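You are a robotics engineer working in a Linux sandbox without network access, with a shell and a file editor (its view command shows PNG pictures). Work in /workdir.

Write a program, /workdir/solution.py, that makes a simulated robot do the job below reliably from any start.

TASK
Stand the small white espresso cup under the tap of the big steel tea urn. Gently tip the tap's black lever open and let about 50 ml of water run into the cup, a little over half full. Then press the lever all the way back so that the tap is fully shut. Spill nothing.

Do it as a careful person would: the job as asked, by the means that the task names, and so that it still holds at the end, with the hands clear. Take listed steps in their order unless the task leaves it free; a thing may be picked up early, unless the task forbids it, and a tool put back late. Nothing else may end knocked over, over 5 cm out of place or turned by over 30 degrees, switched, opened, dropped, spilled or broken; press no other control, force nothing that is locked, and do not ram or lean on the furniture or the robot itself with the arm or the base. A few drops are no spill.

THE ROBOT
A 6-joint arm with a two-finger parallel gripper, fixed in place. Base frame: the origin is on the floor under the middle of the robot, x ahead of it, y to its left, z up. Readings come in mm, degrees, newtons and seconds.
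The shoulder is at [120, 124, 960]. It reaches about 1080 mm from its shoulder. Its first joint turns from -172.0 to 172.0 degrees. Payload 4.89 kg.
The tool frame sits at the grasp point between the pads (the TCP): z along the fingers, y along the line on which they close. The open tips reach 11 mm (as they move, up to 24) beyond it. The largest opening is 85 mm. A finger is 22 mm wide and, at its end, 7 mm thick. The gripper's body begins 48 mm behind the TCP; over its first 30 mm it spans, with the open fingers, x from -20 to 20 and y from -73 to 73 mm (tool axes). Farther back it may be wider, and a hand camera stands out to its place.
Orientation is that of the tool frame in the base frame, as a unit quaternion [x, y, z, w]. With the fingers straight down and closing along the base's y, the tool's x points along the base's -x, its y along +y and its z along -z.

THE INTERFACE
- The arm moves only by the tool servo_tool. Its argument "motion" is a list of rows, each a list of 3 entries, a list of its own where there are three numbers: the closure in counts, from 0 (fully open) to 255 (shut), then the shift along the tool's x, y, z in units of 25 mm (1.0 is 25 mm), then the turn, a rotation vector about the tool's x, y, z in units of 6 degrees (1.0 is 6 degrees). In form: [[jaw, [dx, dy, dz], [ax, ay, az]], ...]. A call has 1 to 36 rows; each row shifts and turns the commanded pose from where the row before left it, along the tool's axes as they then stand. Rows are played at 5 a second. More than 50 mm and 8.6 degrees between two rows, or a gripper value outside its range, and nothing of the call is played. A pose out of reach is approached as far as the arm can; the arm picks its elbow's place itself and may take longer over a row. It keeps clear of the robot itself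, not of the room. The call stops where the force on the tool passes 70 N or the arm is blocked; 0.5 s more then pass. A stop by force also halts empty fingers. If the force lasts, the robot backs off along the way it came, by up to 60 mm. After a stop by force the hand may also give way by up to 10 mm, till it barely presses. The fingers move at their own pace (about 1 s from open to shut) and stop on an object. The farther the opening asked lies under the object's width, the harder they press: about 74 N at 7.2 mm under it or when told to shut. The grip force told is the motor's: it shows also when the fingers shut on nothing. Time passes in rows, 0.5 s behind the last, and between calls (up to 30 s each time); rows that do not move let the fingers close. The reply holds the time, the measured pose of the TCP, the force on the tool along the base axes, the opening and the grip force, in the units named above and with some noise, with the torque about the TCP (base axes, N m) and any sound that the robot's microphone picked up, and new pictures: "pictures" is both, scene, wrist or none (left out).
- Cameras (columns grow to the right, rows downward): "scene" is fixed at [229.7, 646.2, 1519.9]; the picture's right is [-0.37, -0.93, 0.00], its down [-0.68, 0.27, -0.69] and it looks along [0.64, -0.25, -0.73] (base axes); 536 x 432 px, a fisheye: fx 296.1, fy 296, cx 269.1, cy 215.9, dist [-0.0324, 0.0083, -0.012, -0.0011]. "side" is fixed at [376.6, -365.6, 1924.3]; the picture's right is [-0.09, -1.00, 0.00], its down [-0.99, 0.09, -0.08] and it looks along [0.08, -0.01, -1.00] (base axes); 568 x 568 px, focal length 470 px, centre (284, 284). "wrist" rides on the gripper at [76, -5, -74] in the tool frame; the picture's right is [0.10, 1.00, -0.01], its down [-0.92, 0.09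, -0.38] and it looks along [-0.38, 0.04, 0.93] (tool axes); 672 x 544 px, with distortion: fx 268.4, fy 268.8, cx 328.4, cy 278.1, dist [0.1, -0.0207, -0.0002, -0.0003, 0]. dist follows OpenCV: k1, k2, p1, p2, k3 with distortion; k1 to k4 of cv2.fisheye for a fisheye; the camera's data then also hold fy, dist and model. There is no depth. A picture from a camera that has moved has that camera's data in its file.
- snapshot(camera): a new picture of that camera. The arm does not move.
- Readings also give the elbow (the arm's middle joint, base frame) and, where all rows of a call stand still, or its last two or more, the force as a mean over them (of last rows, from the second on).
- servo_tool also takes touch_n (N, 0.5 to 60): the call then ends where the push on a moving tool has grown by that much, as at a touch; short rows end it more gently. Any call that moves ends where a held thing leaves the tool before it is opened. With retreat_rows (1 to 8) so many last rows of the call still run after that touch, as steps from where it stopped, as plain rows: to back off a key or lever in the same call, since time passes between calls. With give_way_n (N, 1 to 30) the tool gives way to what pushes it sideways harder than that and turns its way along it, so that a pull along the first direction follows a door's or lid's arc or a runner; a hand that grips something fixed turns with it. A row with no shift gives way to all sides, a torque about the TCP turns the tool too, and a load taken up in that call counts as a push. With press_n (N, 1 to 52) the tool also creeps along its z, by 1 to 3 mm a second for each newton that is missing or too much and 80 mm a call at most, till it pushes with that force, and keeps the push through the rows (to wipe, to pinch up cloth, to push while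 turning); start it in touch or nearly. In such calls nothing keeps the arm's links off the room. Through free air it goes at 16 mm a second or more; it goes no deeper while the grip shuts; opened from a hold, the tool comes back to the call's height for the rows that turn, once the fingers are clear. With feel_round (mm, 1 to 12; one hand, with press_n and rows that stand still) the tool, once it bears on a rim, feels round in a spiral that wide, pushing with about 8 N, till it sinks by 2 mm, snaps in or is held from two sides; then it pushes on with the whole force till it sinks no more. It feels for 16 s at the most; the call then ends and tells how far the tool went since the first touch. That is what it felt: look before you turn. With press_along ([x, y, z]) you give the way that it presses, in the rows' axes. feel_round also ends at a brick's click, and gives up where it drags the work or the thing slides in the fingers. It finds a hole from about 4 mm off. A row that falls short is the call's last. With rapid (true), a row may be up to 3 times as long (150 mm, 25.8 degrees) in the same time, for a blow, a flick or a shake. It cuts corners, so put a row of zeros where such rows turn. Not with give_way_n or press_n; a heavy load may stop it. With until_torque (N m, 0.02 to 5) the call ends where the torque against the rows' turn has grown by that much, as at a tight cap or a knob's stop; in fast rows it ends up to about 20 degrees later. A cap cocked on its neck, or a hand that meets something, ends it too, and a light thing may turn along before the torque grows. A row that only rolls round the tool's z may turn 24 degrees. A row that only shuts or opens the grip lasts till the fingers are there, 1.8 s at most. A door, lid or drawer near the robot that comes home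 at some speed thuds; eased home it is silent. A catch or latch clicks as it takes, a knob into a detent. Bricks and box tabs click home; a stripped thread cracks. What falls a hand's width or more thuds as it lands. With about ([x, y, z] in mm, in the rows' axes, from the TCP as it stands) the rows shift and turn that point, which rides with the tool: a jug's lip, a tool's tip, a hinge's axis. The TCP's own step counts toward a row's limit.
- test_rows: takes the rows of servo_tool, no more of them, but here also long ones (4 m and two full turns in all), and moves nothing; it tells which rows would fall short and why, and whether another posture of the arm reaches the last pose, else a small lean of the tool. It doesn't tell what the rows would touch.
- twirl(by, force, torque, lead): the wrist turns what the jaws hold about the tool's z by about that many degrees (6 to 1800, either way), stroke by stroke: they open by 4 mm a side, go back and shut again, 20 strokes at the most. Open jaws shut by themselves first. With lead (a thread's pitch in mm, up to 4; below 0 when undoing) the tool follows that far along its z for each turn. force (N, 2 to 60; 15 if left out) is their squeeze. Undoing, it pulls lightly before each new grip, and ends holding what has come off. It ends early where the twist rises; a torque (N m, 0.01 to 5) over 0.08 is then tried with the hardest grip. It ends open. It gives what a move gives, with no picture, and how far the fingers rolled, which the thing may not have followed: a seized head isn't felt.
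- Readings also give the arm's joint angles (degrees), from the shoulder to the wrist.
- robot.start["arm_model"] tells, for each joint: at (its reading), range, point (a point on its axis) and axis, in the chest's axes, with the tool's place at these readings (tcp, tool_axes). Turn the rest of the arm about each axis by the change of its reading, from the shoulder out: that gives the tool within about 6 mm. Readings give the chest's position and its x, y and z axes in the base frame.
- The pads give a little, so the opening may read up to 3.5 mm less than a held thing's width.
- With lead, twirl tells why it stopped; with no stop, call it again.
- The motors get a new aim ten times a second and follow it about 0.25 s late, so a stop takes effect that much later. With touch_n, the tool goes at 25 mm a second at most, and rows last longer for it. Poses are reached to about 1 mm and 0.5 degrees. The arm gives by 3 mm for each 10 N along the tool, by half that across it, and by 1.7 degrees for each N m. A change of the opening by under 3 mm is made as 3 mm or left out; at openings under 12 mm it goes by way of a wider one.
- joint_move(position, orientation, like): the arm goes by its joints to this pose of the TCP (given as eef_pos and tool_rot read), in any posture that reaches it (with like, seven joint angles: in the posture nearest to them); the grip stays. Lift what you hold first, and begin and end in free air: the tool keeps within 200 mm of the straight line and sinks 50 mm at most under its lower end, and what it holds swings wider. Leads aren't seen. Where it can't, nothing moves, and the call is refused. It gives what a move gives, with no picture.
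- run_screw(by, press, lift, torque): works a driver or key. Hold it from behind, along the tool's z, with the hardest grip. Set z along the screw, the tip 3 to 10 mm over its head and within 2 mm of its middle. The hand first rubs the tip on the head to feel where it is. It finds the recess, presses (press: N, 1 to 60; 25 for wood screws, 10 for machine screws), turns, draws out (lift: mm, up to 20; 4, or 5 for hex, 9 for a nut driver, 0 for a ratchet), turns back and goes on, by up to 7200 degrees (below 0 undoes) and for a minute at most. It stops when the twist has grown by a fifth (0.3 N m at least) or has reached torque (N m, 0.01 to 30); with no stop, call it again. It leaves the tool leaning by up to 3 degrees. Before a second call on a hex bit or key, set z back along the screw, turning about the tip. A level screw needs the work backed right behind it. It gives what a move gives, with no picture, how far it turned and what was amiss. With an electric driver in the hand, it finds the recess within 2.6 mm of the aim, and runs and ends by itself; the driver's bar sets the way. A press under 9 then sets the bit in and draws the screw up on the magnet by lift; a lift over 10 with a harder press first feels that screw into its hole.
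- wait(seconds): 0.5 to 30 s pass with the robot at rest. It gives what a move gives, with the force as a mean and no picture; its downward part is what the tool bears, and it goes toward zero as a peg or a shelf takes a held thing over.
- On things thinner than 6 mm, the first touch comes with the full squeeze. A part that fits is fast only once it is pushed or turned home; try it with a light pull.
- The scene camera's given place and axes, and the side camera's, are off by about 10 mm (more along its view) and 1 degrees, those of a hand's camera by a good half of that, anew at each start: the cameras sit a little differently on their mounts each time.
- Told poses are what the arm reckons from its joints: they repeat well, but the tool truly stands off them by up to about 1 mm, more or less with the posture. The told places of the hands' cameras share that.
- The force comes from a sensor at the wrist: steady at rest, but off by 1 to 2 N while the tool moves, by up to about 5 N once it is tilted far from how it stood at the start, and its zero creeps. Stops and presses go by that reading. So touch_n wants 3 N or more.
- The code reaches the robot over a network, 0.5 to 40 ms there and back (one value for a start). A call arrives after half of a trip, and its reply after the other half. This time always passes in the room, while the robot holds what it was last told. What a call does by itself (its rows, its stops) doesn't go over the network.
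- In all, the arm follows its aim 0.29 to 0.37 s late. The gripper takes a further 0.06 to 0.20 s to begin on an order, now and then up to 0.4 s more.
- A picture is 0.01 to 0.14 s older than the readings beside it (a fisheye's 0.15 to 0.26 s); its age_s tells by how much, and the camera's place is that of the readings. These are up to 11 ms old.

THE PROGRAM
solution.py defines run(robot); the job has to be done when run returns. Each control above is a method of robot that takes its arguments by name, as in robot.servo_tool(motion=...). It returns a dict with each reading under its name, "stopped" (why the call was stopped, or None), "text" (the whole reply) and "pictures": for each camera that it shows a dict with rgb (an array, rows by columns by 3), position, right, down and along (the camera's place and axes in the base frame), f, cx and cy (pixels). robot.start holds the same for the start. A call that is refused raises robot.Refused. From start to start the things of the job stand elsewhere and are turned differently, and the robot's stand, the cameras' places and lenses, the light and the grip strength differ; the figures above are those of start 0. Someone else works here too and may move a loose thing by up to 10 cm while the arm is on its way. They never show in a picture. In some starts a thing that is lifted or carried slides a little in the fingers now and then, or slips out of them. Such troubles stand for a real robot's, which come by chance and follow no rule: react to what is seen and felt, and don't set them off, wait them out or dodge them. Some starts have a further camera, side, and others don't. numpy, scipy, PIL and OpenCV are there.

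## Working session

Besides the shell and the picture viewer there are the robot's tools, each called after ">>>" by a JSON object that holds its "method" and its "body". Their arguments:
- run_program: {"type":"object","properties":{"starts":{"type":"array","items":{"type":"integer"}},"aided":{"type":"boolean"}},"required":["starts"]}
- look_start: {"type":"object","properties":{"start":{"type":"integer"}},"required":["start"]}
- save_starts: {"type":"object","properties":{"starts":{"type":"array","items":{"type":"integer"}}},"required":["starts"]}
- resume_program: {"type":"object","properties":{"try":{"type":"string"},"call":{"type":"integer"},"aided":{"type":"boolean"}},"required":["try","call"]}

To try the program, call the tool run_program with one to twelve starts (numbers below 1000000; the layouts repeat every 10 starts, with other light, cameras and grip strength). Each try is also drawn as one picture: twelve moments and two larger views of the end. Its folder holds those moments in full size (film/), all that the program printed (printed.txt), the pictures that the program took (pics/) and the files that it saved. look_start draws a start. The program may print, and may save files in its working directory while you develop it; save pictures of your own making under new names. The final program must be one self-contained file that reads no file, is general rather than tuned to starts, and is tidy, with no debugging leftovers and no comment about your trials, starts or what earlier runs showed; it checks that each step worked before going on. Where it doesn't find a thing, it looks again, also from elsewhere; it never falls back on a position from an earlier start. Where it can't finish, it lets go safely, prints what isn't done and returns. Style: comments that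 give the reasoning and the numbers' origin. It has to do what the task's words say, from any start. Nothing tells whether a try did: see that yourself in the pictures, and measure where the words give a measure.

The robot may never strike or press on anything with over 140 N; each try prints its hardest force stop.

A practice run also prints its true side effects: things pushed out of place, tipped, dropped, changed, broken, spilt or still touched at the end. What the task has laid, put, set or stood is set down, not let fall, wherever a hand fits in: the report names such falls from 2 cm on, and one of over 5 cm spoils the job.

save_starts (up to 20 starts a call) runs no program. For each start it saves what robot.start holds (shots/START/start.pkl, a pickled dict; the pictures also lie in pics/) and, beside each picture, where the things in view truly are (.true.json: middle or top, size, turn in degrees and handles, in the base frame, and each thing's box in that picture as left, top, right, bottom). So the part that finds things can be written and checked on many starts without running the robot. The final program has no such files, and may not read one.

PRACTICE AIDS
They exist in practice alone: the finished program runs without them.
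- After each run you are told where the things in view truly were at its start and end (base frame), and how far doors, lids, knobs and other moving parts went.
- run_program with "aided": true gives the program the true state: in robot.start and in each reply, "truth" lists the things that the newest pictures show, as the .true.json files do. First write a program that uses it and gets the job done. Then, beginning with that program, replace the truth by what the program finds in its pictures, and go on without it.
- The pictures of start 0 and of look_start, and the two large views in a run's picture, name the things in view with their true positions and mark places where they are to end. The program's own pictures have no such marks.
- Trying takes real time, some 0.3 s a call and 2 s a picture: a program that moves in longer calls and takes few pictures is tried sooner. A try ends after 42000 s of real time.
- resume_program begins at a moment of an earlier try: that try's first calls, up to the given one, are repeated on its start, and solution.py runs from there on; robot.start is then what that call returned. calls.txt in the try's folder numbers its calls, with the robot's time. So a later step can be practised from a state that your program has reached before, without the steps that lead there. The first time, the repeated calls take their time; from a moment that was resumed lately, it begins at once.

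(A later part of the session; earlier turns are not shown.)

```bash
cd /workdir && cat src/p3_cup.py src/p4_room.py
```

```text
# ---------------------------------------------------------------- the cup

# Measured in calibrated pictures; the width is fitted anew each time.
RIM_RADIUS, MOUTH_RADIUS, BOTTOM_RADIUS, CUP_HEIGHT = 30.7, 27.0, 18.0, 54
LEANING = 16  # the heavy handle gives the cup a second rest: leaning on it by this much
CLEAR_RIM = 0.7  # spot_rim gives a rim 1.3 to 2.4, and anything else about 0


def edge_lines(grey):
    """The edges' directions as complex numbers of the doubled angle, which drops their sign.

    A white cup on a white counter has faint edges of either sign, so all that are
    clearer than the grain count alike.
    """
    slope = ndimage.gaussian_filter(grey, 0.8, (1, 0)) + 1j * ndimage.gaussian_filter(grey, 0.8, (0, 1))
    return slope ** 2 / (np.abs(np.nan_to_num(slope)) ** 2 + GRAIN ** 2)


def roundness(views, middle, tilt, reach):
    """Places in a plane through `middle`, and how well the views' edges run round a rim at each."""
    step = 2.5
    x, y = np.mgrid[-reach - 40:reach + 40:step, -reach - 40:reach + 40:step]
    places = middle + np.stack([x, y, 0 * x], axis=-1) @ tilt.T
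    x, y = np.mgrid[-16:17, -16:17] * step
    band = np.exp(-0.5 * ((np.hypot(x, y) - MOUTH_RADIUS - 1) / 2.5) ** 2)
    circle = band * np.exp(-2j * np.arctan2(y, x)) / band.sum()
    scores = []
    for view in views:
        lines = edge_lines(view.sample(places))
        seen = fftconvolve(np.isfinite(lines), np.abs(circle), "same") > 0.9
        steep = unit(view.place - places) @ tilt[:, 2] > 0.35
        scores.append(np.where(seen & steep, fftconvolve(np.nan_to_num(lines), circle, "same").real, np.nan))
    return places.reshape(-1, 3), mean_of_seen(np.array(scores), 0, least=2).ravel()


def search_cups(views, urn):
    """Likely middles of the rim, best first, with their scores."""
    places, scores = roundness(views, urn.under_tap + CUP_HEIGHT * UP, np.eye(3), 760)
    return [(scores[i], places[i]) for i in peaks_apart(scores, places, 60, 4)]


def spot_rim(view, rim, tilt):
    """The rim within 8 mm of `rim`, in the plane so tilted: its middle, width factor and score.

    The rim's two edges are easily mixed up, so all places and sizes are tried. The
    sharp edge is the outer one on the far side and the inner one on the near side.
    """
    step, reach = 0.5, 16
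    x, y = np.mgrid[-80 - reach:81 + reach, -80 - reach:81 + reach] * step
    offsets = np.stack([x, y, 0 * x], axis=-1)
    radius, points, outward = np.hypot(x, y), rim + offsets @ tilt.T, level(compass(offsets)) @ tilt.T
    slope = np.nan_to_num(view.sample(points + 0.6 * outward) - view.sample(points - 0.6 * outward))
    edges = np.log1p(np.abs(slope) / 0.02)
    near = outward @ level(compass(view.place - rim))
    inner = (slice(reach, -reach),) * 2

    def along(image, weights):
        return fftconvolve(image, weights[inner][::-1, ::-1], "valid")

    best = (None, None, -np.inf)
    for wide in np.arange(0.88, 1.121, 0.01):
        within, mouth, outer, beyond = [band / band.sum() for band in (
            np.exp(-0.5 * ((radius / wide - r) / 0.6) ** 2)
            for r in (MOUTH_RADIUS - 3.5, MOUTH_RADIUS, RIM_RADIUS, RIM_RADIUS + 3.5))]
        scores = (along(edges * np.sign(slope), mouth * (1 + 0.7 * near))
                  + along(edges, outer * (1 - 0.7 * near) - within - beyond))
        i, j = np.unravel_index(np.argmax(scores), scores.shape)
        if scores[i, j] > best[2]:
            best = (rim + step * tilt @ [i - reach, j - reach, 0], wide, scores[i, j])
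    return best


def find_handle(views, rim, lean, angles):
    """That of the compass angles at which edges run along both sides of the handle's loop, and its score."""
    arc = np.radians(np.linspace(90, -90, 9))  # a 9 mm tube: two bars, joined by a half circle
    reach, height = np.r_[35, 39, 43 + 14.5 * np.cos(arc), 38, 33], np.r_[-9, -9, 14.5 * np.sin(arc) - 23.5, -38, -38]
    loops = rim + [ring(0, reach, angle, height) @ tipping(angle, lean).T for angle in angles]
    body = rim + ring(0, [RIM_RADIUS + 2, BOTTOM_RADIUS + 6], np.arange(0, 360, 15)[:, None],
                      [0, -CUP_HEIGHT]).reshape(-1, 3) @ tipping(np.median(angles), lean).T
    scores = []
    for view in views:
        hidden = cv2.fillConvexPoly(np.zeros(view.grey.shape), cv2.convexHull(view.project(body).astype(np.int32)), 1)
        lines = edge_lines(view.grey) * (1 - hidden)
        across = unit(np.cross(np.gradient(loops, axis=1), loops - view.place))
        normal = unit(np.gradient(view.project(loops), axis=1) + 1e-9) @ [1, -1j]
        scores += [(view.sample(loops + side * across, lines) / normal ** 2).real for side in (-4.5, 4.5)]
    scores = ndimage.gaussian_filter1d(np.nan_to_num(scores).mean(axis=(0, 2)), 1, mode="wrap")
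    return angles[np.argmax(scores)], scores.max()


def fit_cup(views, rim, lean, handle):
    """The cup, taken to lean that much toward about `handle`, where the sight lines to its rim cross."""
    expected, angles = rim[2], handle + (np.arange(-40.0, 41, 2) if lean else np.arange(0.0, 360, 2))
    for _ in range(3):
        spots, wides, scores = map(np.array, zip(*[spot_rim(view, rim, tipping(handle, lean)) for view in views]))
        sights = unit(spots - [view.place for view in views])

        def misses(middle):
            return np.cross(middle - spots, sights)

        rim = least_squares(lambda m: np.r_[misses(m).ravel() / 0.5, (m[2] - expected) / 3], rim).x
        handle, handle_score = find_handle(views, rim, lean, angles)
    fits = scores.min() > CLEAR_RIM and np.abs(misses(rim)).max() < 2.5 and abs(rim[2] - expected) < 10
    return SimpleNamespace(rim=rim, wide=wides.mean(), handle=handle, lean=lean,
                           score=scores.mean() + handle_score, fits=fits)


def measure_cup(views, rim):
    """The cup near `rim`, standing or leaning, whichever fits better; None if the views don't agree on it."""
    leanings = []
    for toward, rise in itertools.product(range(0, 360, 10), (-3, 3, 9)):
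        places, scores = roundness(views, rim + rise * UP, tipping(toward, LEANING), 25)
        leanings.append((scores.max(), places[np.argmax(scores)], LEANING, toward))
    cup = max(fit_cup(views, rim, 0, 0), fit_cup(views, *max(leanings, key=first_of)[1:]), key=lambda cup: cup.score)
    return cup if cup.fits else None


# ---------------------------------------------------------------- free space

THINGS_TOP = 150  # the height of the teapots, the tallest loose things here


def bare_counter(view, seeds):
    """1 where the picture shows the plain counter: the edgeless patch that most seeds lie in."""
    detail = cv2.GaussianBlur(view.grey, (0, 0), 1.0) - cv2.GaussianBlur(view.grey, (0, 0), 2.2)
    plain = (cv2.GaussianBlur(np.abs(detail), (0, 0), 1.2) < GRAIN) & ~view.hand
    disc = cv2.getStructuringElement(cv2.MORPH_ELLIPSE, (13, 13))  # bridges gaps in faint edges
    _, patches = cv2.connectedComponents(cv2.erode(plain.astype(np.uint8), disc))
    pixels = view.project(seeds[np.isfinite(view.sample(seeds))]).astype(int)
    votes = np.bincount(patches[pixels[:, 1], pixels[:, 0]], minlength=2)[1:]
    patch = (patches == np.argmax(votes) + 1) & (votes.max() >= max(12, 0.4 * len(pixels)))
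    return cv2.dilate(cv2.dilate(patch.astype(np.float32), disc), np.ones((5, 5)))


def map_things(views, urn, cup):
    """Points that may lie in something else on the counter, and bare spots of the counter.

    A point is free if any view shows bare counter through it, if it lies before the
    counter's edge, or if nothing that stands on the counter could reach out to it.
    """
    foot, step = np.r_[cup.rim[:2], urn.counter], 10
    seeds = np.r_[np.linspace(foot, urn.under_tap, 30), ring(urn.foot, 180, urn.facing + np.arange(-60, 61, 4))]
    low, high = np.minimum(foot, urn.under_tap) - 450, np.maximum(foot, urn.under_tap) + 450
    x, y, z = np.mgrid[low[0]:high[0]:step, low[1]:high[1]:step, 0:THINGS_TOP + 1:step]
    points = np.stack([x, y, urn.counter + z], axis=-1)
    shown_bare = np.nansum([view.sample(points, bare_counter(view, seeds)) for view in views], axis=0)
    bare = shown_bare[..., 0] > 1.5
    # The counter and all that lies behind it, as the robot sees it.
    corners = np.r_[points[bare, 0, :2], 4 * points[bare, 0, :2], [foot[:2], urn.foot[:2]]]
    hull = cv2.convexHull(((corners - low[:2]) / step)[:, ::-1].round().astype(np.int32))
    filled = (shown_bare < 0.5) & (z > 15) & (cv2.fillConvexPoly(np.zeros(bare.shape, np.uint8), hull, 1) > 0)[..., None]
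    # The urn has a shape of its own, and the cup is no obstacle.
    for middle, radius in ((urn.foot, FOOT_RADIUS + 45), (urn.under_tap, 45), (foot, 50),
                           (ring(foot, 50, cup.handle), 32)):
        filled &= np.hypot(x - middle[0], y - middle[1]) > radius
    standing = filled[..., 2:6].all(axis=2)
    overhang = ndimage.distance_transform_edt(~standing)[..., None] * step
    filled &= overhang <= np.minimum(z, 70)  # as far as a teapot's spout
    # Specks that hang in the air are no part of a thing.
    filled = ndimage.binary_propagation(filled & (z == 20), np.ones((3, 3, 3)), filled)
    return points[filled], points[::5, ::5, 0][ndimage.binary_erosion(bare, iterations=4)[::5, ::5]]


def urn_surface(urn):
    """Points on the urn's body, lid, handles, tap and heat dial."""
    def drum(centre, radius, low, high):
        return ring(centre, radius * urn.wide, np.arange(0, 360, 360 / radius)[:, None],
                    np.linspace(low, high, (high - low) // 8 + 1) * urn.tall).reshape(-1, 3)

    def beside(radius, turn):
        return ring(urn.foot, radius * urn.wide, urn.facing + turn)

    return np.concatenate([drum(urn.foot, FOOT_RADIUS, 0, 250), drum(urn.foot, FOOT_RADIUS + 6, 250, URN_TOP),
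                           drum(urn.under_tap, 12, SPOUT_LOW, LEVER_TOP), drum(beside(116, -29), 18, 32, 68),
                           drum(beside(115, 90), 45, 300, 360), drum(beside(115, -90), 45, 300, 360)])


# The arm's build, from robot.start["arm_model"].
SHOULDER = np.array([60.0, 0.0, 960.0])  # where the axes of the first two joints cross
SIDE_STEP, UPPER_ARM, FOREARM, WRIST_SIDE, WRIST_LINK, HAND_LENGTH = 134, 425, 392, 127, 100, 242
OPEN = 85
ROOMY = 12  # a margin beyond which more room is worth nothing
HOVER = 80  # from this high over the grasp the camera sees the whole rim


def tool_axes(poses):
    """The tool's axes, as columns, with the camera (on its x) underneath."""
    return Rotation.from_euler("ZXY", poses[..., [3, 5, 4]] + [0, 0, 90], degrees=True).as_matrix()


def bearing(point):
    return compass(point[:3] - SHOULDER)


def pose_at(point, heading, pitch, bank=0.0):
    """A pose; its heading counts from the arm's own, so that the wrist never turns the long way round."""
    return np.r_[point[:3], bearing(point) + wrap(heading - bearing(point)), pitch, bank]


def pose_of(point, axes):
    heading, bank, dip = Rotation.from_matrix(axes).as_euler("ZXY", degrees=True)
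    return pose_at(point, heading, wrap(dip - 90), bank)


def shifted(pose, shift):
    return pose + np.r_[shift, 0, 0, 0]


def turned(pose, pivot, turn):
    return pose_of(pivot + turn @ (pose[:3] - pivot), turn @ tool_axes(pose))


def backed(pose, distance):
    """The pose drawn back along the fingers."""
    return shifted(pose, -distance * tool_axes(pose)[:, 2])


def between(way, step, turn):
    """Poses along a way, at most `step` and `turn` apart."""
    poses = [way[0]]
    for a, b in zip(way, way[1:]):
        count = math.ceil(max(np.linalg.norm((b - a)[:3]) / step, np.linalg.norm((b - a)[3:]) / turn, 1))
        poses.extend(np.linspace(a, b, count + 1)[1:])
    return np.array(poses)


def hand_balls(camera, width):
    """Balls (x, y, z in the tool's frame, radius) that cover the hand, its camera and the wrist."""
    pad = width / 2 + 4
    fingers = [(x, side * y, z, r) for side in (-1, 1) for x, y, z, r in (
        (-6, pad, 7, 7), (6, pad, 7, 7), (-6, pad, -8, 7), (6, pad, -8, 7),
        (0, pad + 3, -26, 13), (0, pad + 8, -50, 21), (0, pad + 5, -74, 23))]
    body = [(0, 0, -68, 24), (0, 0, -105, 40), (0, 0, -150, 42), (0, 0, -195, 44), (0, 0, -HAND_LENGTH, 55)]
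    plug = [(-48, y, -92, 8) for y in (-16, 0, 16)] + [(-36, 0, -112, 24)]  # its edge is what meets the lever
    return np.array(fingers + body + plug + [(*(camera + [5, 0, -13]), 25), (50, 0, -105, 22)])


class Room:
    """What the arm has to keep clear of."""

    def __init__(self, urn, camera, things=None):
        self.counter, self.camera = urn.counter, camera
        self.urn = cKDTree(urn_surface(urn))
        self.things = None if things is None else cKDTree(things)

    def margin(self, way, handle=None):
        """The least room to spare along a way; negative if it is too tight or out of reach.

        With `handle`, the hand holds the cup, whose handle is turned that far from the heading.
        """
        poses = between(way, 15, 5)
        tcp, axes = poses[:, None, :3], tool_axes(poses)
        balls = hand_balls(self.camera, OPEN if handle is None else 2 * RIM_RADIUS)
        parts = [(tcp + np.einsum("nij,kj->nki", axes, balls[:, :3]), balls[:, 3])]
        # The wrist's housings hang as low as the teapots are high, so the arm counts too.
        wrist = poses[:, :3] - HAND_LENGTH * axes[..., 2] - SHOULDER
        swing = compass(wrist) - np.degrees(np.arcsin(SIDE_STEP / np.maximum(np.hypot(*wrist.T[:2]), SIDE_STEP)))
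        left = level(swing + 90)
        second = wrist + WRIST_LINK * unit(np.cross(left, axes[..., 2]))
        first = second - WRIST_SIDE * left
        span = np.linalg.norm(first, axis=1, keepdims=True)
        bend = np.arccos(np.clip((FOREARM ** 2 + span ** 2 - UPPER_ARM ** 2) / (2 * FOREARM * span), -1, 1))
        to_elbow = (np.cross(first, left) * np.sin(bend) - first * np.cos(bend)) / span
        links = ([second + 0.2 * (second - wrist)] + [second - k * 49 * left for k in range(4)]
                 + [first + k * 50 * to_elbow for k in range(7)])
        parts.append((SHOULDER + np.stack(links, axis=1), [43] * len(links)))
        lowest = min((centres[..., 2] - radii).min() for centres, radii in parts) - self.counter
        if handle is not None:
            parts.append((ring(tcp, [0, 0, 42, 54], poses[:, 3:4] + handle, [-8, -28, -16, -16]), [32, 27, 15, 15]))
        centres, radii = np.concatenate([p[0] for p in parts], axis=1), np.concatenate([p[1] for p in parts])

        def gap(tree):
            return (tree.query(centres, distance_upper_bound=120)[0] - radii).min()

        # The urn is known to about 2 mm, the other things only to the step of their map.
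        # Until they are mapped, the arm stays above them all.
        others = lowest - THINGS_TOP if self.things is None else min(gap(self.things) - 10, lowest)
        return min(gap(self.urn) - 3, others, UPPER_ARM + FOREARM - 8 - span.max())


CARRY_HEIGHT = 17  # low, so that a cup that slips out hardly falls; the rim passes well under the spout
GRIP_BACK, GRIP_DEPTH = 5, 3  # the TCP from the rim's middle: the pads then hold the rim at their centre
# The fingers pass the handle if it points within 35 degrees back at the hand, or within 40 ahead.
HANDLE_TURNS = (180, 168, -168, 156, -156, 145, -145, 40, -40, 25, -25, 0)


def best_first(plans):
    return sorted(plans, key=lambda plan: plan.cost - min(plan.margin, ROOMY))


def extended(plan, margin, cost, way):
    return SimpleNamespace(margin=min(plan.margin, margin), cost=plan.cost + cost, way=way,
                           handle=plan.handle, approach=plan.approach)


def grasps(room, cup, pitch):
    """Plans that end with the cup lifted and upright, and the hand at that pitch.

    A plan has its margin and cost, the handle's turn from the hand's heading, the
    approach of the open hand, and the way with the cup.
    """
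    for handle in HANDLE_TURNS:
        heading = cup.handle - handle
        upright = pose_at(ring(cup.rim, -GRIP_BACK, heading, -GRIP_DEPTH), heading, pitch)
        grasp = turned(upright, cup.rim, tipping(cup.handle, cup.lean))
        twist = abs(upright[3] - bearing(upright))
        if twist > 115:
            continue
        # A steep hand sees the rim all the way down, and its camera passes over a cup that
        # is moved meanwhile. Near the urn it has to come flatter, and under the tap aslant.
        options = []
        for rank, (steep, slant) in enumerate(((80, 0), (68, 0), (0, 0), (0, 60))):
            low = np.r_[grasp[:4], max(steep, grasp[4]), grasp[5]]
            approach = [shifted(low, part * (HOVER * UP - slant * level(heading))) for part in (1, 0.3, 0)] + [grasp]
            options.append(SimpleNamespace(margin=room.margin(approach), handle=handle, approach=approach,
                                           cost=0.04 * (180 - abs(handle)) + (twist / 50) ** 2 + 1.5 * rank,
                                           way=[shifted(upright, CARRY_HEIGHT * UP)]))
        yield best_first(options)[0]


def set_down_margin(room, way, handle):
    """The margin for going along a way with the cup, setting it down and drawing the hand back."""
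    down = shifted(way[-1], -CARRY_HEIGHT * UP)
    return min(room.margin([*way, down], handle), room.margin([down, backed(down, 70)]))


def carries(room, urn, cup, spots):
    """Plans to bring the cup under the tap, straight or by way of one of the bare spots."""
    ends = []
    # A steeper hand lifts the wrist over the teapots but comes nearer to the lever, so
    # the cup then stands farther out; the stream still meets its flat bottom.
    for pitch, set_out in ((46, 3), (52, 5), (57, 9)):
        for plan, askew in itertools.product(grasps(room, cup, pitch), range(-50, 51, 10)):
            heading, lifted = urn.facing + 180 + askew, plan.way[0]
            goal = np.r_[(urn.under_tap + set_out * urn.out)[:2], lifted[2]]
            way = [pose_at(ring(goal, -GRIP_BACK - before, heading), heading, pitch) for before in (50, 0)]
            ends.append(extended(plan, set_down_margin(room, way, plan.handle),
                                 0.04 * abs(askew) + set_out / 10, [lifted, *way]))
    detour = np.linalg.norm(spots - cup.rim, axis=1) + np.linalg.norm(spots - urn.under_tap, axis=1)
    plans = []
    for plan in best_first(ends)[:12]:
        lifted, entry, last = plan.way
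        options = []
        for stop in [[]] + [[np.r_[spot[:2], entry[2], heading, entry[4:]]] for spot in spots[np.argsort(detour)[:60]]
                            for heading in np.linspace(lifted[3], entry[3], 3)]:
            margin = room.margin([lifted, *stop, entry], plan.handle)
            options.append(extended(plan, margin, len(stop), [lifted, *stop, entry, last]))
            if margin >= min(plan.margin, ROOMY):
                break
        plans.append(best_first(options)[0])
    return best_first(plans)


def turnings(room, cup, turns):
    """Plans to set the cup upright where it is, turned by one of `turns`, best with its handle to the robot."""
    plans = []
    for pitch in range(38, 75, 6):
        for plan, turn in itertools.product(grasps(room, cup, pitch), turns):
            way = [*plan.way, turned(plan.way[0], cup.rim, Rotation.from_euler("z", turn, degrees=True).as_matrix())]
            if abs(way[-1][3] - bearing(cup.rim)) < 115:
                cost = 0.05 * abs(wrap(cup.handle + turn - bearing(cup.rim) - 180)) - pitch / 20
                plans.append(extended(plan, set_down_margin(room, way, plan.handle), cost, way))
    return best_first(plans)
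```

```bash
cd /workdir && cat src/p5_arm.py src/p6_water.py dev/tail.py
```

```text
# ---------------------------------------------------------------- the arm

class Arm:
    """Moves by poses, and keeps the pictures that it takes with the hand open."""

    def __init__(self, robot):
        self.robot, self.reply, self.width = robot, robot.start, OPEN
        self.views, self.fix = [], np.zeros(6)
        self.first = View(self.picture(), self.fix)
        self.first_tool = (self.tcp, self.axes)
        self.mount_camera()

    @property
    def tcp(self):
        return np.array(self.reply["eef_pos"], float)

    @property
    def axes(self):
        return Rotation.from_quat(self.reply["tool_rot"]).as_matrix()

    @property
    def pose(self):
        return pose_of(self.tcp, self.axes)

    def mount_camera(self):
        tcp, axes = self.first_tool
        self.camera = (self.first.place - tcp) @ axes
        self.first.hand[:] = hand_mask(self.first, self.camera, axes.T @ self.first.axes)

    def calibrate(self):
        calibrate(self.views[-16:])
        self.mount_camera()

    def picture(self):
        return self.robot.snapshot(camera="wrist")["pictures"]["wrist"]

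    def look(self):
        self.views.append(View(self.picture(), self.fix, self.first.hand))
        return self.views[-1]

    def watch(self):
        """A view that isn't kept, and its time."""
        self.reply = self.robot.servo_tool(motion=[self.row()], pictures="wrist")
        return View(self.reply["pictures"]["wrist"], self.fix), self.reply["t"]

    def camera_at(self, place, heading, pitch):
        """The pose that puts the camera at `place`."""
        return pose_at(place - tool_axes(pose_at(place, heading, pitch)) @ self.camera, heading, pitch)

    def row(self, shift=np.zeros(3), turn=np.zeros(3)):
        return [round(255 * (1 - self.width / OPEN)), (shift / 25).tolist(), (turn / 6).tolist()]

    def rows(self, poses):
        places, axes = [self.tcp, *poses[:, :3]], [self.axes, *tool_axes(poses)]
        return [self.row((q - p) @ a, Rotation.from_matrix(a.T @ b).as_rotvec(degrees=True))
                for p, q, a, b in zip(places, places[1:], axes, axes[1:])]

    def reaches(self, *way):
        poses = between([self.pose, *way], 30, 10)[1:]
        poses = poses[::-math.ceil(len(poses) / 36)][::-1]
        return "would fall short" not in self.robot.test_rows(motion=self.rows(poses))["text"]

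    def move(self, *way, step=25, turn=6, **options):
        """Go through the poses by `step` and `turn` a row; False if something stopped the arm."""
        rows = self.rows(between([self.pose, *way], step, turn)[1:]) + [self.row()]
        for first in range(0, len(rows), 36):
            self.reply = self.robot.servo_tool(motion=rows[first:first + 36], **options)
            if self.reply["stopped"]:
                return False
        return True

    def go(self, *way, **options):
        """A move that has to arrive."""
        if not self.move(*way, **options):
            raise Unfinished(f"the arm was stopped on its way ({self.reply['stopped']})")
        if np.linalg.norm(self.tcp - way[-1][:3]) > 5:
            raise Unfinished("the arm fell short of where it had to go")

    def grip(self, width):
        """Ask for an opening; gives the opening that the fingers reach."""
        rows = 2 + math.ceil(abs(width - self.reply["width"]) / 15)  # they make 17 mm a row
        self.width = width
        self.reply = self.robot.servo_tool(motion=[self.row()] * rows)
        return self.reply["width"]

    def force(self, seconds=1.0):
        """The mean force on the hand while it rests."""
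        self.reply = self.robot.wait(seconds=seconds)
        return np.array(self.reply["ft_force"], float)


# ---------------------------------------------------------------- the water

CUP_FLOOR = 4.5  # the bottom's thickness; the cone above it holds about 86 ml
WATER_TINT = 0.06  # by this much, in log brightness, water is less red than blue against the dry wall


def water_in(view, cup, counter):
    """The ml in the cup, from the water's edge on its far wall; None if the cup isn't in its place."""
    rim, _, score = spot_rim(view, cup.rim, np.eye(3))
    if score < CLEAR_RIM:
        return None
    step, span, inside = 0.25, 12, rim[2] - counter - CUP_FLOOR
    heights = np.arange(0, inside - 1, step)[:, None]
    radii = cup.wide * np.interp(heights, [0, inside], [BOTTOM_RADIUS, MOUTH_RADIUS])
    beside_stream = compass(rim - view.place) + np.r_[-50:-9:2, 10:51:2]
    redness = mean_of_seen(view.sample(ring(rim, radii, beside_stream, heights - inside), view.redness), 1)
    rises = redness[span:] - redness[:-span]
    if rises.max() < WATER_TINT / 4:
        return 0.0
    return math.pi * np.sum(radii[:np.argmax(rises) + span // 2] ** 2) * step / 1000

# ---- dev tail
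import pickle,traceback
np.set_printoptions(precision=1,suppress=True,linewidth=200)
LOG=open('log.txt','w'); JOB=[]; POURS=[]
def log(*a): print(*a,file=LOG); LOG.flush()
def _fmt(r):
    if isinstance(r,SimpleNamespace) and hasattr(r,'way'): return f"plan m {r.margin:.1f} c {r.cost:.1f} handle {r.handle} appr {r.approach[0]} way {[p for p in r.way]}"
    if isinstance(r,list): return f'[{len(r)}]'
    if isinstance(r,tuple): return str(np.array(r))
    return str(r)
def _wrap(cls,name):
    f=getattr(cls,name)
    def g(self,*a,**k):
        if cls is Job and not JOB: JOB.append(self)
        try: r=f(self,*a,**k)
        except BaseException as e: log(name,'RAISED',repr(e)); raise
        j=JOB[0]; x=''
        if name=='find_cup': x=f"{j.cup.rim} w {j.cup.wide:.2f} h {j.cup.handle} lean {j.cup.lean} s {j.cup.score:.2f} off {np.linalg.norm((j.cup.rim-j.urn.under_tap)[:2]):.1f}"
        if name=='find_urn': x=f"{j.urn.pivot} {j.urn.figures[2]:.1f} {j.urn.wide:.3f} {j.urn.tall:.3f}"
        log(f"== {j.arm.reply['t']} v{len(j.arm.views)}",name,_fmt(r),x); return r
    setattr(cls,name,g)
for n in 'find_urn inspect_urn find_cup cup_has_stayed begin_plan grip_cup let_go work_tap water press_shut stand_cup draw_water stand_clear'.split(): _wrap(Job,n)
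class Spy:
    def __init__(s,robot): s.r=robot; s.start=robot.start; s.Refused=robot.Refused; s.n=0; s.aided='truth' in robot.start
    def __getattr__(s,name):
        def f(**k):
            s.n+=1; j=JOB and JOB[0]; mine='pictures' in k
            if s.aided and name=='servo_tool' and j and j.things is not None and ('touch_n' in k or j.arm.width!=OPEN) and j.unloaded is None: k.setdefault('pictures','wrist')
            r=getattr(s.r,name)(**k)
            if mine: POURS.append(r)
            c=[(t['centre'],t['yaw'],t['tilt'],t['foot_top_z']) for t in r.get('truth',[]) if t['name']=='espresso cup']+[t['now'] for t in r.get('truth',[]) if 'lever' in t['name']]
            if name in('servo_tool','wait'):
                log(s.n,r['t'],len(k.get('motion',[])),(r['stopped'] or '')[:90],r['eef_pos'],r['ft_force'],r['width'],r['gripper_force'],c if 'pictures' in k else '',*[l for l in r['text'].split('\n') if 'sound' in l or 'heard' in l])
            elif name=='snapshot': log(s.n,'snap',c)
            elif 'fall short' in r['text'] and 'would fall' in r['text']: log(s.n,'test',r['text'][:200].replace('\n',' '))
            return r
        return f
_run=run
def run(robot):
    try: _run(Spy(robot))
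    except Exception: log(traceback.format_exc()); raise
    finally:
        j=JOB[0]; a=j.arm
        for v in a.views: v.redness=v.grey=None
        pickle.dump(dict(fix=a.fix,urn=j.urn and j.urn.figures,cup=j.cup and vars(j.cup),views=[vars(v) for v in a.views],pour=[('pour',r) for r in POURS],camera=a.camera),open('d.pkl','wb'))
```

```bash
cd /workdir && cat src/p7_job.py
```

```text
# ---------------------------------------------------------------- the job

UNDER_TAP = 14  # farther off the cup's axis, the stream would miss its flat bottom
LEVER_PITCH = 62  # the wrist clears the urn, and the camera looks into the cup
LEVER_HOLD = 38  # the fingers work this high over the lever's pivot
WANTED, NEAR_ENOUGH = 50, 4  # ml
TAP_BEGINS, TAP_GAIN = 3, 0.7  # water runs from about this angle on, by about so many ml/s for each degree
GENTLE = 7  # gives a thin stream that doesn't splash out, and some 2 ml between two pictures


def lookout(turn, squint=0, pitch=70):
    """A pose at that bearing, high up and close to the robot, where the air is free."""
    return pose_at(ring(SHOULDER, 430, turn, 350), 1.2 * turn + squint, pitch)


class Job:
    def __init__(self, robot):
        self.arm = Arm(robot)
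        self.urn = self.cup = self.things = None
        self.held_at = None  # while the cup is held: the hand's height when it took it
        self.unloaded = None  # the force reading just before the lever is gripped
        self.tipped = 0.0  # how far the hand has been told to tip the lever
        self.unseen = 0.0  # the ml that the tap should have given since the level last rose

    @property
    def room(self):
        return Room(self.urn, self.arm.camera, self.things)

    def travel(self, goal):
        """Go there with the empty hand: straight, else over the top, else nearer to the robot."""
        room, start = self.room, self.arm.pose
        high = [shifted(pose, max(0, self.urn.counter + 270 - pose[2]) * UP) for pose in (start, goal)]
        middle = np.mean(high, axis=0)
        drawn_in = shifted(middle, -150 * level(bearing(middle)))
        needed = min(room.margin([start]) - 2, room.margin([goal]) - 2, ROOMY)
        for way in ([goal], [*high, goal], [high[0], drawn_in, high[1], goal], [drawn_in, high[1], goal]):
            if room.margin([start, *way]) >= needed and self.arm.reaches(*way):
                self.arm.go(*way)
                return True
        return False

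    def look_from(self, poses):
        """Views from those poses that can be reached safely."""
        room = self.room
        return [self.arm.look() for pose in poses if room.margin([pose]) > 0 and self.travel(pose)]

    def facing_pose(self, point, heading, distance, height, pitch, squint=0):
        """The camera `distance` before a point and `height` over it; the hand turns by `squint` less."""
        return self.arm.camera_at(point - distance * level(heading) + height * UP, heading - squint, pitch)

    # ---- finding things

    def survey(self, squint, pitch):
        """Pictures all round."""
        arm = self.arm
        start = arm.pose
        turn, radius = bearing(start), np.linalg.norm((start[:3] - SHOULDER)[:2])
        # Beyond 60 degrees the robot's head is over the arm, so it swings out before it rises.
        if abs(turn) > 60:
            arm.go(*[pose_at(ring(SHOULDER, radius, b, start[2] - SHOULDER[2]), *start[3:])
                     for b in np.linspace(turn, math.copysign(60, turn), 5)])
        for goal in np.linspace(-58, 58, 6)[::1 if turn < 0 else -1]:
            way = [lookout(b, squint, pitch) for b in np.linspace(bearing(arm.pose), goal, 3)[1:]]
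            if arm.reaches(*way):
                arm.go(*way)
                arm.look()
        arm.calibrate()

    def find_urn(self):
        self.arm.views, self.cup, self.things = [], None, None
        for squint, pitch in ((0, 70), (-25, 62), (25, 62)):
            self.survey(squint, pitch)
            for score, self.urn in search_urns(self.arm.views):
                if score > 0.25 and self.inspect_urn():
                    return
        self.urn = None
        raise Unfinished("the urn's tap wasn't found")

    def inspect_urn(self):
        """Look closer at what may be the urn, then at its tap; True if foot, lever and spout fit."""
        arm, ahead = self.arm, bearing(self.urn.foot)
        views = self.look_from([self.facing_pose(self.urn.foot, ahead + turn, 470, 340, 65) for turn in (-20, 20)])
        arm.calibrate()
        urn, share = fit_foot(arm.views, self.urn.foot)
        if share < 0.55:
            return False
        self.urn = search_lever(arm.views, urn)[0]
        for spread in (30, 40, 20):
            # The hand keeps to the robot's side of the urn, away from the wall and the machines.
            guess = self.urn.facing
            middle = ahead + np.clip(wrap(guess + 180 - ahead), -35, 35)
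            close = self.look_from([self.facing_pose(self.urn.pivot, middle + turn, 200, height, pitch, 0.3 * turn)
                                    for turn, height, pitch in ((spread, 110, 60), (0, 80, 45), (-spread, 110, 60))])
            views += close
            arm.calibrate()
            urn, contrast = search_lever(views, fit_foot(arm.views, self.urn.foot)[0])
            self.urn, shares = fit_urn(views, urn)
            if (len(close) > 1 and contrast > 0.25 and shares[-len(close):].mean() > 0.7
                    and abs(wrap(self.urn.facing - guess)) < 15):
                return True
        return False

    def close_ups(self, rim):
        """Views of a rim from three sides, as near and as far apart as the room allows."""
        room = self.room
        for distance, spread, turn in itertools.product((130, 190, 240), (45, 30), (0, 20, -20, 40, -40, 60, -60)):
            poses = [self.facing_pose(rim, bearing(rim) + turn + side, distance, 195, 72, 0.4 * side)
                     for side in (-spread, 0, spread)]
            if room.margin(poses) > ROOMY:
                return self.look_from(poses)
        return []

    def find_cup(self):
        """Measure the cup anew; the search begins where it was last."""
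        urn, wide_views = self.urn, self.arm.views
        for sweep in range(3):
            if sweep:
                wide_views = self.look_from([
                    pose_at(ring(SHOULDER, 350 + 110 * sweep, b, urn.counter + 330 - SHOULDER[2]), b, 80)
                    for b in bearing(urn.foot) + np.array([-20, 0, 20, 40]) - 10 * sweep])
            if sweep or self.cup is None:
                guesses = [rim for score, rim in search_cups(wide_views, urn) if score > 0.4]
            else:
                guesses = [self.cup.rim]
            for rim in guesses:
                for _ in range(2):  # once more if it stood elsewhere or moved between the pictures
                    views = self.close_ups(rim)
                    score, rim = search_cups(views, urn)[0] if len(views) > 1 else (0, None)
                    if score < 0.4:
                        break
                    cup = measure_cup(views, rim)
                    if cup:
                        self.cup = cup
                        return views
        raise Unfinished("the espresso cup wasn't found")

    # ---- the cup

    def cup_is_under_tap(self):
        return np.linalg.norm((self.cup.rim - self.urn.under_tap)[:2]) < UNDER_TAP

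    def cup_has_stayed(self):
        """Look whether the cup is still in its place; from too low to see its rim, the grip has to tell."""
        arm, cup = self.arm, self.cup
        tilt = tipping(cup.handle, cup.lean)
        sight = unit(arm.tcp + arm.axes @ arm.camera - cup.rim)
        if sight @ tilt[:, 2] < 0.38:
            return True
        spot, _, score = spot_rim(arm.look(), cup.rim, tilt)
        return score > CLEAR_RIM and np.linalg.norm(np.cross(spot - cup.rim, sight)) < 4

    def stand_cup(self):
        """Bring the cup under the tap; if it is moved, slips or leans, it is looked for and taken again."""
        for _ in range(10):
            self.find_cup()
            if self.cup_is_under_tap() and not self.cup.lean:
                return
            self.move_cup(self.begin_plan())
        raise Unfinished("the cup didn't come to stand under the tap")

    def begin_plan(self):
        """Choose how to move the cup, and go to where that begins."""
        urn, cup = self.urn, self.cup
        self.things, spots = map_things(self.arm.views, urn, cup)
        room = self.room
        plans = carries(room, urn, cup, spots)
        if not plans or plans[0].margin < 0:
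            plans = best_first(plans + turnings(room, cup, [-90, -60, 60, 90] + [0] * bool(cup.lean)))
        for plan in plans:
            # The map makes things a little too big, and moves near the counter stop at a touch.
            if plan.margin > -6 and self.arm.reaches(*plan.approach, *plan.way) and self.travel(plan.approach[0]):
                return plan
        raise Unfinished("there is no clear way to bring the cup under the tap")

    def move_cup(self, plan):
        arm, cup = self.arm, self.cup
        try:
            if all(self.cup_has_stayed() and arm.move(pose, step=5, turn=3, touch_n=5)
                   for pose in plan.approach[1:]) and self.grip_cup():
                self.held_at = arm.tcp[2]
                arm.move(*plan.way, step=10, turn=3, touch_n=10)  # ends early if the cup slips out
                cup.rim = np.r_[ring(arm.tcp, GRIP_BACK, arm.pose[3])[:2], cup.rim[2]]
        finally:
            self.let_go()

    def grip_cup(self):
        """Close to 8 mm under the cup's width, a firm grip; True if something that wide is held."""
        width = 2 * RIM_RADIUS * self.cup.wide
        return abs(self.arm.grip(width - 8) - width) < 4.5 and self.arm.reply["gripper_force"] > 10

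    def let_go(self):
        """Set down the cup if it is held, open the hand and draw it away."""
        arm = self.arm
        if self.held_at is not None and arm.reply["gripper_force"] > 5:
            arm.move(shifted(arm.pose, (self.held_at - 10 - arm.tcp[2]) * UP), step=1.5, touch_n=4)
        self.held_at = None
        arm.grip(OPEN)
        room, pose = self.room, arm.pose
        away = max(shifted(pose, HOVER * UP), backed(pose, 70), key=lambda end: room.margin([(pose + end) / 2, end]))
        arm.move(away, step=5, touch_n=10)

    # ---- the tap

    def draw_water(self):
        """Fill the cup and shut the tap; gives the ml once the level stands still with the hand off the lever."""
        for _ in range(3):
            pressed_home = self.work_tap()
            before = self.water()[0]
            self.arm.force(seconds=6)
            water = self.water()[0]
            if pressed_home and water < before + 2.5:
                if abs(water - WANTED) > 2 * NEAR_ENOUGH:
                    raise Unfinished(f"the tap is shut, but the cup's level reads {water:.0f} ml")
                return water
        raise Unfinished("the tap couldn't be pressed fully shut")

    def work_tap(self):
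        """Pour what is missing; whatever happens, the lever is turned back. True if its stop was felt."""
        arm, urn = self.arm, self.urn
        # Nearly shut, the pads lie 14 mm ahead of the TCP.
        hold = backed(pose_at(urn.pivot + LEVER_HOLD * urn.tall * UP, urn.facing + 180, LEVER_PITCH), 14)
        if not self.travel(backed(hold, 50)):
            raise Unfinished("the lever is out of reach")
        if not lever_is_there(arm.look(), urn):
            raise Unfinished("the lever isn't where it was")
        try:
            self.grip_lever(hold)
            try:
                for _ in range(3):  # tops up if the level settles too low
                    self.pour()
            finally:
                pressed_home = self.press_shut()
        finally:
            arm.grip(40)
            arm.move(backed(hold, 50), step=10)
            arm.grip(OPEN)
        return pressed_home

    def grip_lever(self, hold):
        """Take the lever by its sides, so that it can be eased open and turned back at once."""
        arm, width = self.arm, LEVER_WIDTH * self.urn.wide
        arm.grip(40)
        arm.go(hold, step=5, touch_n=6)
        self.unloaded, self.tipped = arm.force(), 0.0
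        if abs(arm.grip(width - 4.5) - width) > 3.5 or arm.reply["gripper_force"] < 5:
            raise Unfinished("the fingers didn't get hold of the lever")
        # A millimetre to the side pushes the urn with 3 to 4 N, so the hand yields.
        across = level(self.urn.facing + 90)
        for _ in range(4):
            push = (arm.force() - self.unloaded) @ across
            if abs(push) < 1:
                break
            arm.go(shifted(arm.pose, np.clip(push / 4, -2, 2) * across))

    def tip_lever(self, angle):
        """Turn the held lever about its pivot: slowly outward, faster back."""
        by, self.tipped = angle - self.tipped, angle
        self.arm.move(turned(self.arm.pose, self.urn.pivot, tipping(self.urn.facing, by)), turn=1.5 if by > 0 else 4)

    def water(self):
        """The ml in the cup, and the time."""
        view, time = self.arm.watch()
        water = water_in(view, self.cup, self.urn.counter)
        if water is None:
            raise Unfinished("the cup didn't stay under the tap")
        return water, time

    def pour(self):
        """If water is missing, let it run until the level says that it is enough.

        Running water reads about as much too high as still comes while the lever goes
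        back. The tap's usual flow only guards against filling the cup blindly.
        """
        water, time = lately = self.water()
        if water + self.unseen > WANTED - NEAR_ENOUGH:
            return
        self.tip_lever(GENTLE)
        while water + self.unseen < WANTED:
            seen, now = self.water()
            self.unseen = 0 if seen > water else self.unseen + (now - time) * TAP_GAIN * (self.tipped - TAP_BEGINS)
            water, time = max(water, seen), now
            if time > lately[1] + 4:
                if water < lately[0] + 5:  # a mere dribble
                    self.tip_lever(self.tipped + 1.5)
                lately = water, time
        self.tip_lever(-0.5)

    def press_shut(self):
        """Turn the lever back, and on until it resists by 5 N more than its friction; True if it does."""
        def resistance(angle):
            self.tip_lever(angle)
            return (self.arm.force() - self.unloaded) @ self.urn.out

        friction = max(resistance(-0.5), 0)
        return any(resistance(-angle) > friction + 5 for angle in range(2, 10))

    def stand_clear(self):
        """Bring the hand back up, near to the robot."""
        if self.urn:
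            self.travel(lookout(np.clip(bearing(self.arm.pose), -58, 58)))


def run(robot):
    job = Job(robot)
    for _ in range(3):  # after a trouble, everything is looked at anew
        undone = "standing the cup under the tap and drawing the water"
        try:
            job.find_urn()
            job.stand_cup()
            undone = "drawing 50 ml of water"
            outcome = f"Done: the cup holds about {job.draw_water():.0f} ml, and the tap is shut."
            undone = None
        except (Unfinished, robot.Refused) as trouble:
            outcome = f"Not done: {undone}; {trouble}."
        with contextlib.suppress(Unfinished, robot.Refused):
            job.stand_clear()
        if not undone:
            break
    print(outcome)
```

```bash
cd /workdir && for f in lib t22 t20 surveys cupsets t12 series t7; do echo "--- $f"; cat dev/$f.py; done; ls runs; nproc
```

```text
--- lib
import sys,glob,pickle,time
sys.path.insert(0,'dev')
from data import runs,layouts
from show import grid
exec(compile(''.join(open(f).read() for f in sorted(glob.glob('src/p*.py'))),'ALL','exec'))
np.set_printoptions(precision=2,suppress=True,linewidth=220)
LAY=layouts()
def load(d):
    L=pickle.load(open(d+'/log.pkl','rb')); fix=np.zeros(6); r=L[0][1]
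    v=View(r['pictures']['wrist'],fix); R=Rotation.from_quat(r['tool_rot']).as_matrix()
    m=hand_mask(v,R.T@(v.place-r['eef_pos']),R.T@v.axes)
    V=[]
    for tag,r in L:
        v=View(r['pictures']['wrist'],fix,m); v.tag=tag; v.reply=r; V.append(v)
    def remask():
        v=V[0]; r=L[0][1]; m[:]=hand_mask(v,R.T@(v.place-r['eef_pos']),R.T@v.axes)
    V[0].remask=remask
    return V,LAY[int(d.split('start')[-1])%10]
def overlay(v,pts,centre,half=60,s=4,gain=True):
    c=np.round(v.project(np.asarray(centre,float))).astype(int)
    M=np.array([[s,0,s*(half-c[0])],[0,s,s*(half-c[1])]],float)
    im=cv2.warpAffine(np.ascontiguousarray(v.rgb[:,:,::-1]),M,(2*half*s,2*half*s),flags=cv2.INTER_CUBIC)
    if gain: im=np.clip(im*(250/max(np.percentile(im,99.5),1)),0,255).astype(np.uint8)
    for p in v.project(np.asarray(pts,float).reshape(-1,3)):
        q=M@[p[0],p[1],1]; cv2.circle(im,(int(round(q[0])),int(round(q[1]))),1,(0,0,255),-1)
    return np.ascontiguousarray(im[::-1,::-1])

def calib(d,V):
    import os
    f='dev/cache/'+d.replace('/','_')+'.npy'
    if os.path.exists(f): V[0].fix[:]=np.load(f)
    else: calibrate([v for v in V if v.reply.get('width',85)>80][:16]); np.save(f,V[0].fix)
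    V[0].remask()

def load2(d):
    D=pickle.load(open(d+'/d.pkl','rb')); V=[]
    for w in D['views']:
        v=View.__new__(View); v.__dict__.update(w)
        v.colour=cv2.GaussianBlur(np.log(v.rgb.astype(np.float32)+12),(0,0),0.7); v.grey=v.colour.mean(axis=2); v.redness=v.colour[...,0]-v.colour[...,2]; v.colour=None; V.append(v)
    return D,V,Urn(D['urn']),LAY[int(d.split('start')[-1])%10]
def thumbs(V,idx,sc=0.5,cols=5):
    ims=[]
    for k in idx:
        im=cv2.resize(V[k].rgb[::-1,::-1,::-1],None,fx=sc,fy=sc,interpolation=cv2.INTER_AREA); cv2.putText(im,str(k),(3,15),0,.5,(0,0,255)); ims.append(im)
    return ims
--- t22
from lib import *
from scipy.optimize import minimize
for d,ks in (('runs/017_start21',((17,120),(21,114))),('runs/017_start23',((11,39),(16,39),(22,55))),('runs/011_start2',((15,192),(24,192))),('runs/011_start16',((15,73),(18,73)))):
  D,V,u,T=load2(d)
  for k,h in ks:
    W=V[k:k+3]; c=measure_cup(W,search_cups(W,u)[0][1])
    def f(x): return -np.mean([spot_rim(v,c.rim,tipping(compass(x),np.hypot(*x)))[2] for v in W])
    x0=c.lean*level(c.handle)[:2]; r=minimize(f,x0,method='Nelder-Mead',options=dict(initial_simplex=x0+np.array([[3,0],[-2,3],[-2,-3]]),xatol=.3,fatol=1))
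    print(d,k,'true yaw',h,'handle',c.handle,'lean',c.lean,'free',round(compass(r.x)%360),round(np.hypot(*r.x),1),round(-f(x0),2),round(-r.fun,2),r.nfev)
--- t20
from surveys import *
for d in SURV:
    W,T=survey_of(d); t0=time.time(); U=search_urn(W)
    print(d[5:],[(round(float(s),2),round(float(sh),2),int(np.linalg.norm((u.foot-T['urn'])[:2]))) for s,u,sh in U],round(time.time()-t0,1))
--- surveys
from lib import *
import json,os,re
from t4 import ALL
def picview(f,fix,mask=None):
    p=json.load(open(f[:-4]+'.json')); p['rgb']=cv2.imread(f)[...,::-1].copy(); return View(p,fix,mask)
def survey_of(d):
    if os.path.exists(d+'/log.pkl'):
        V,T=load(d); W=[v for v in V if v.tag=='survey']
        for v in W: v.reply=None
    else:
        D=pickle.load(open(d+'/d.pkl','rb')); T=LAY[int(d.split('start')[-1])%10]; fix=np.zeros(6)
        W=[picview(f,fix,D['views'][0]['hand']) for f in [f for f in sorted(glob.glob(d+'/pics/*_wrist.png')) if int(f[-13:-10])>1][:6]]
    f='dev/cache/s_'+d.replace('/','_')+'.npy'
    if os.path.exists(f): W[0].fix[:]=np.load(f)
    else: calibrate(W); np.save(f,W[0].fix)
    return W,T
SURV=ALL+sorted(glob.glob('runs/011_*')+glob.glob('runs/017_*'))
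--- cupsets
from lib import *
from t4 import ALL,turn
import os
def cupsets():
    S=[]
    for d in ALL:
        V,T=load(d); calib(d,V); u=turn(T)
        C=[v for v in V if v.tag=='cup']
        for v in C: v.reply=None
        S.append((d[-11:],C,u,T['handle'],0))
    for d,ks in (('runs/011_start2',((11,None,0),(15,192,16),(18,192,16),(24,192,16))),('runs/011_start16',((11,None,0),(15,73,16),(18,73,16))),('runs/011_start1',((11,None,0),(18,150,0))),('runs/011_start9',((15,None,0),(19,122,0)))):
        D,V,u,T=load2(d)
        for k,h,l in ks: S.append((d[-11:]+f' {k}',V[k:k+3],u,T['handle'] if h is None else h,l))
    return S
--- t12
from cupsets import *
np.set_printoptions(legacy='1.25')
for name,W,u,h,l in cupsets():
    p=search_cups(W,u)[0]; t0=time.time()
    c=measure_cup(W,p[1])
    print('    ',name,round(p[0],2),l,round(h%360),'->',c and (c.lean,round(wrap(c.handle-h)),round(c.rim[2]-u.counter,1)),round(time.time()-t0,1))
--- series
import sys,re,glob,numpy as np
np.set_printoptions(precision=1,suppress=True,linewidth=250)
for d in sys.argv[1:]:
    L=open(d+'/log.txt').read()
    W=np.array([[float(a),float(b)] for a,b in re.findall(r' water \[\s*([\d.]+)\s+([\d.]+)\s*\]',L)])
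    if not len(W): print(d,'no water'); continue
    t=W[:,1]-W[0,1]; w=W[:,0]; n=np.argmax(np.r_[False,False,np.diff(t)[1:]>1.6]&(w>35)); ok=(w>15)&(np.arange(len(w))<n)
    q,b=np.polyfit(t[ok],w[ok],1)
    print(d[5:],re.findall(r'find_cup.*',L)[-1][13:],re.findall(r'find_urn None.*\] (\S+)',L)[-1],'\n   ',w[:5],w[n-2:n+2],f'q {q:.2f} t0 {-b/q:.1f} integral {q*(t[n-1]-1.1+0.7):.1f} final {w[-1]}')
--- t7
from lib import *
from t4 import ALL,turn
ims=[];ms=[]
JET=cv2.applyColorMap(np.arange(256,dtype=np.uint8)[None],cv2.COLORMAP_JET)[0].tolist()
def plot(P,T,u,size=400,sc=0.4):
    c=(T['cup']+u.under_tap)/2
    im=np.full((size,size,3),255,np.uint8); px=lambda p:(int(size/2-(p[1]-c[1])*sc),int(size/2-(p[0]-c[0])*sc))
    for p in P[np.argsort(P[:,2])]:
        h=(p[2]-T['z0'])/170; q=px(p); cv2.rectangle(im,(q[0]-2,q[1]-2),(q[0]+2,q[1]+2),JET[int(min(255,h*255))],-1)
    for (n,_),t in T['all'].items():
        if n in('teapot','saucer','espresso cup'):
            B=[np.array(t['centre'])+a*t['size'][0]/2*level(t['yaw'])+b*t['size'][1]/2*level(t['yaw']+90) for a,b in((1,1),(1,-1),(-1,-1),(-1,1))]
            cv2.polylines(im,[np.array([px(b) for b in B])],True,(0,0,0))
    cv2.circle(im,px(u.foot),int(113*sc),(0,0,0)); cv2.circle(im,px(u.under_tap),int(30*sc),(255,0,255))
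    return im
def cam(V):
    r=V[0].reply; R=Rotation.from_quat(r['tool_rot']).as_matrix(); return R.T@(V[0].place-r['eef_pos'])
def drawplan(im,T,u,pl,size=400,sc=0.4):
    c=(T['cup']+u.under_tap)/2; px=lambda p:(int(size/2-(p[1]-c[1])*sc),int(size/2-(p[0]-c[0])*sc))
    cv2.polylines(im,[np.array([px(p) for p in pl.way])],False,(0,160,0),2)
    for p in pl.way: cv2.line(im,px(p),px(p[:3]-180*level(p[3])),(200,0,200))
def desc(pl,u): return f"m {pl.margin:.1f} c {pl.cost:.1f} handle {pl.handle} twist {pl.way[0][3]-bearing(pl.way[0]):.0f} askew {wrap(pl.way[-1][3]-u.facing-180):.0f} pitch {pl.way[0][4]:.0f} steep {pl.approach[0][4]:.0f} n {len(pl.way)}"
if __name__=='__main__':
  for d in ALL:
    V,T=load(d); calib(d,V); u=turn(T); t0=time.time()
    W=[v for v in V if v.tag!='near']; cup=SimpleNamespace(rim=T['cup']-1.5*UP,handle=T['handle'],lean=0)
    P,spots=map_things(W,u,cup); room=Room(u,cam(V),P); pl=carries(room,u,cup,spots)[0]
    print(d,len(P),len(spots),round(time.time()-t0,1),desc(pl,u))
    im=plot(P,T,u); drawplan(im,T,u,pl); cv2.putText(im,d[-8:],(3,15),0,.5,(0,0,0)); ims.append(im)
  grid(ims,4)
002_start9
003_start10
005_start10
006_start10
007_start0
007_start1
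007_start11
007_start17
007_start2
007_start3
007_start4
007_start5
007_start6
007_start7
007_start8
007_start9
008_start1
008_start13
008_start14
008_start15
008_start16
008_start2
008_start20
008_start3
008_start5
008_start7
008_start8
008_start9
009_start102
010_start102
011_start1
011_start16
011_start2
011_start9
012_start16
012_start2
013_start16
014_start2
015_start1
016_start1
017_start20
017_start21
017_start22
017_start23
017_start24
2
```

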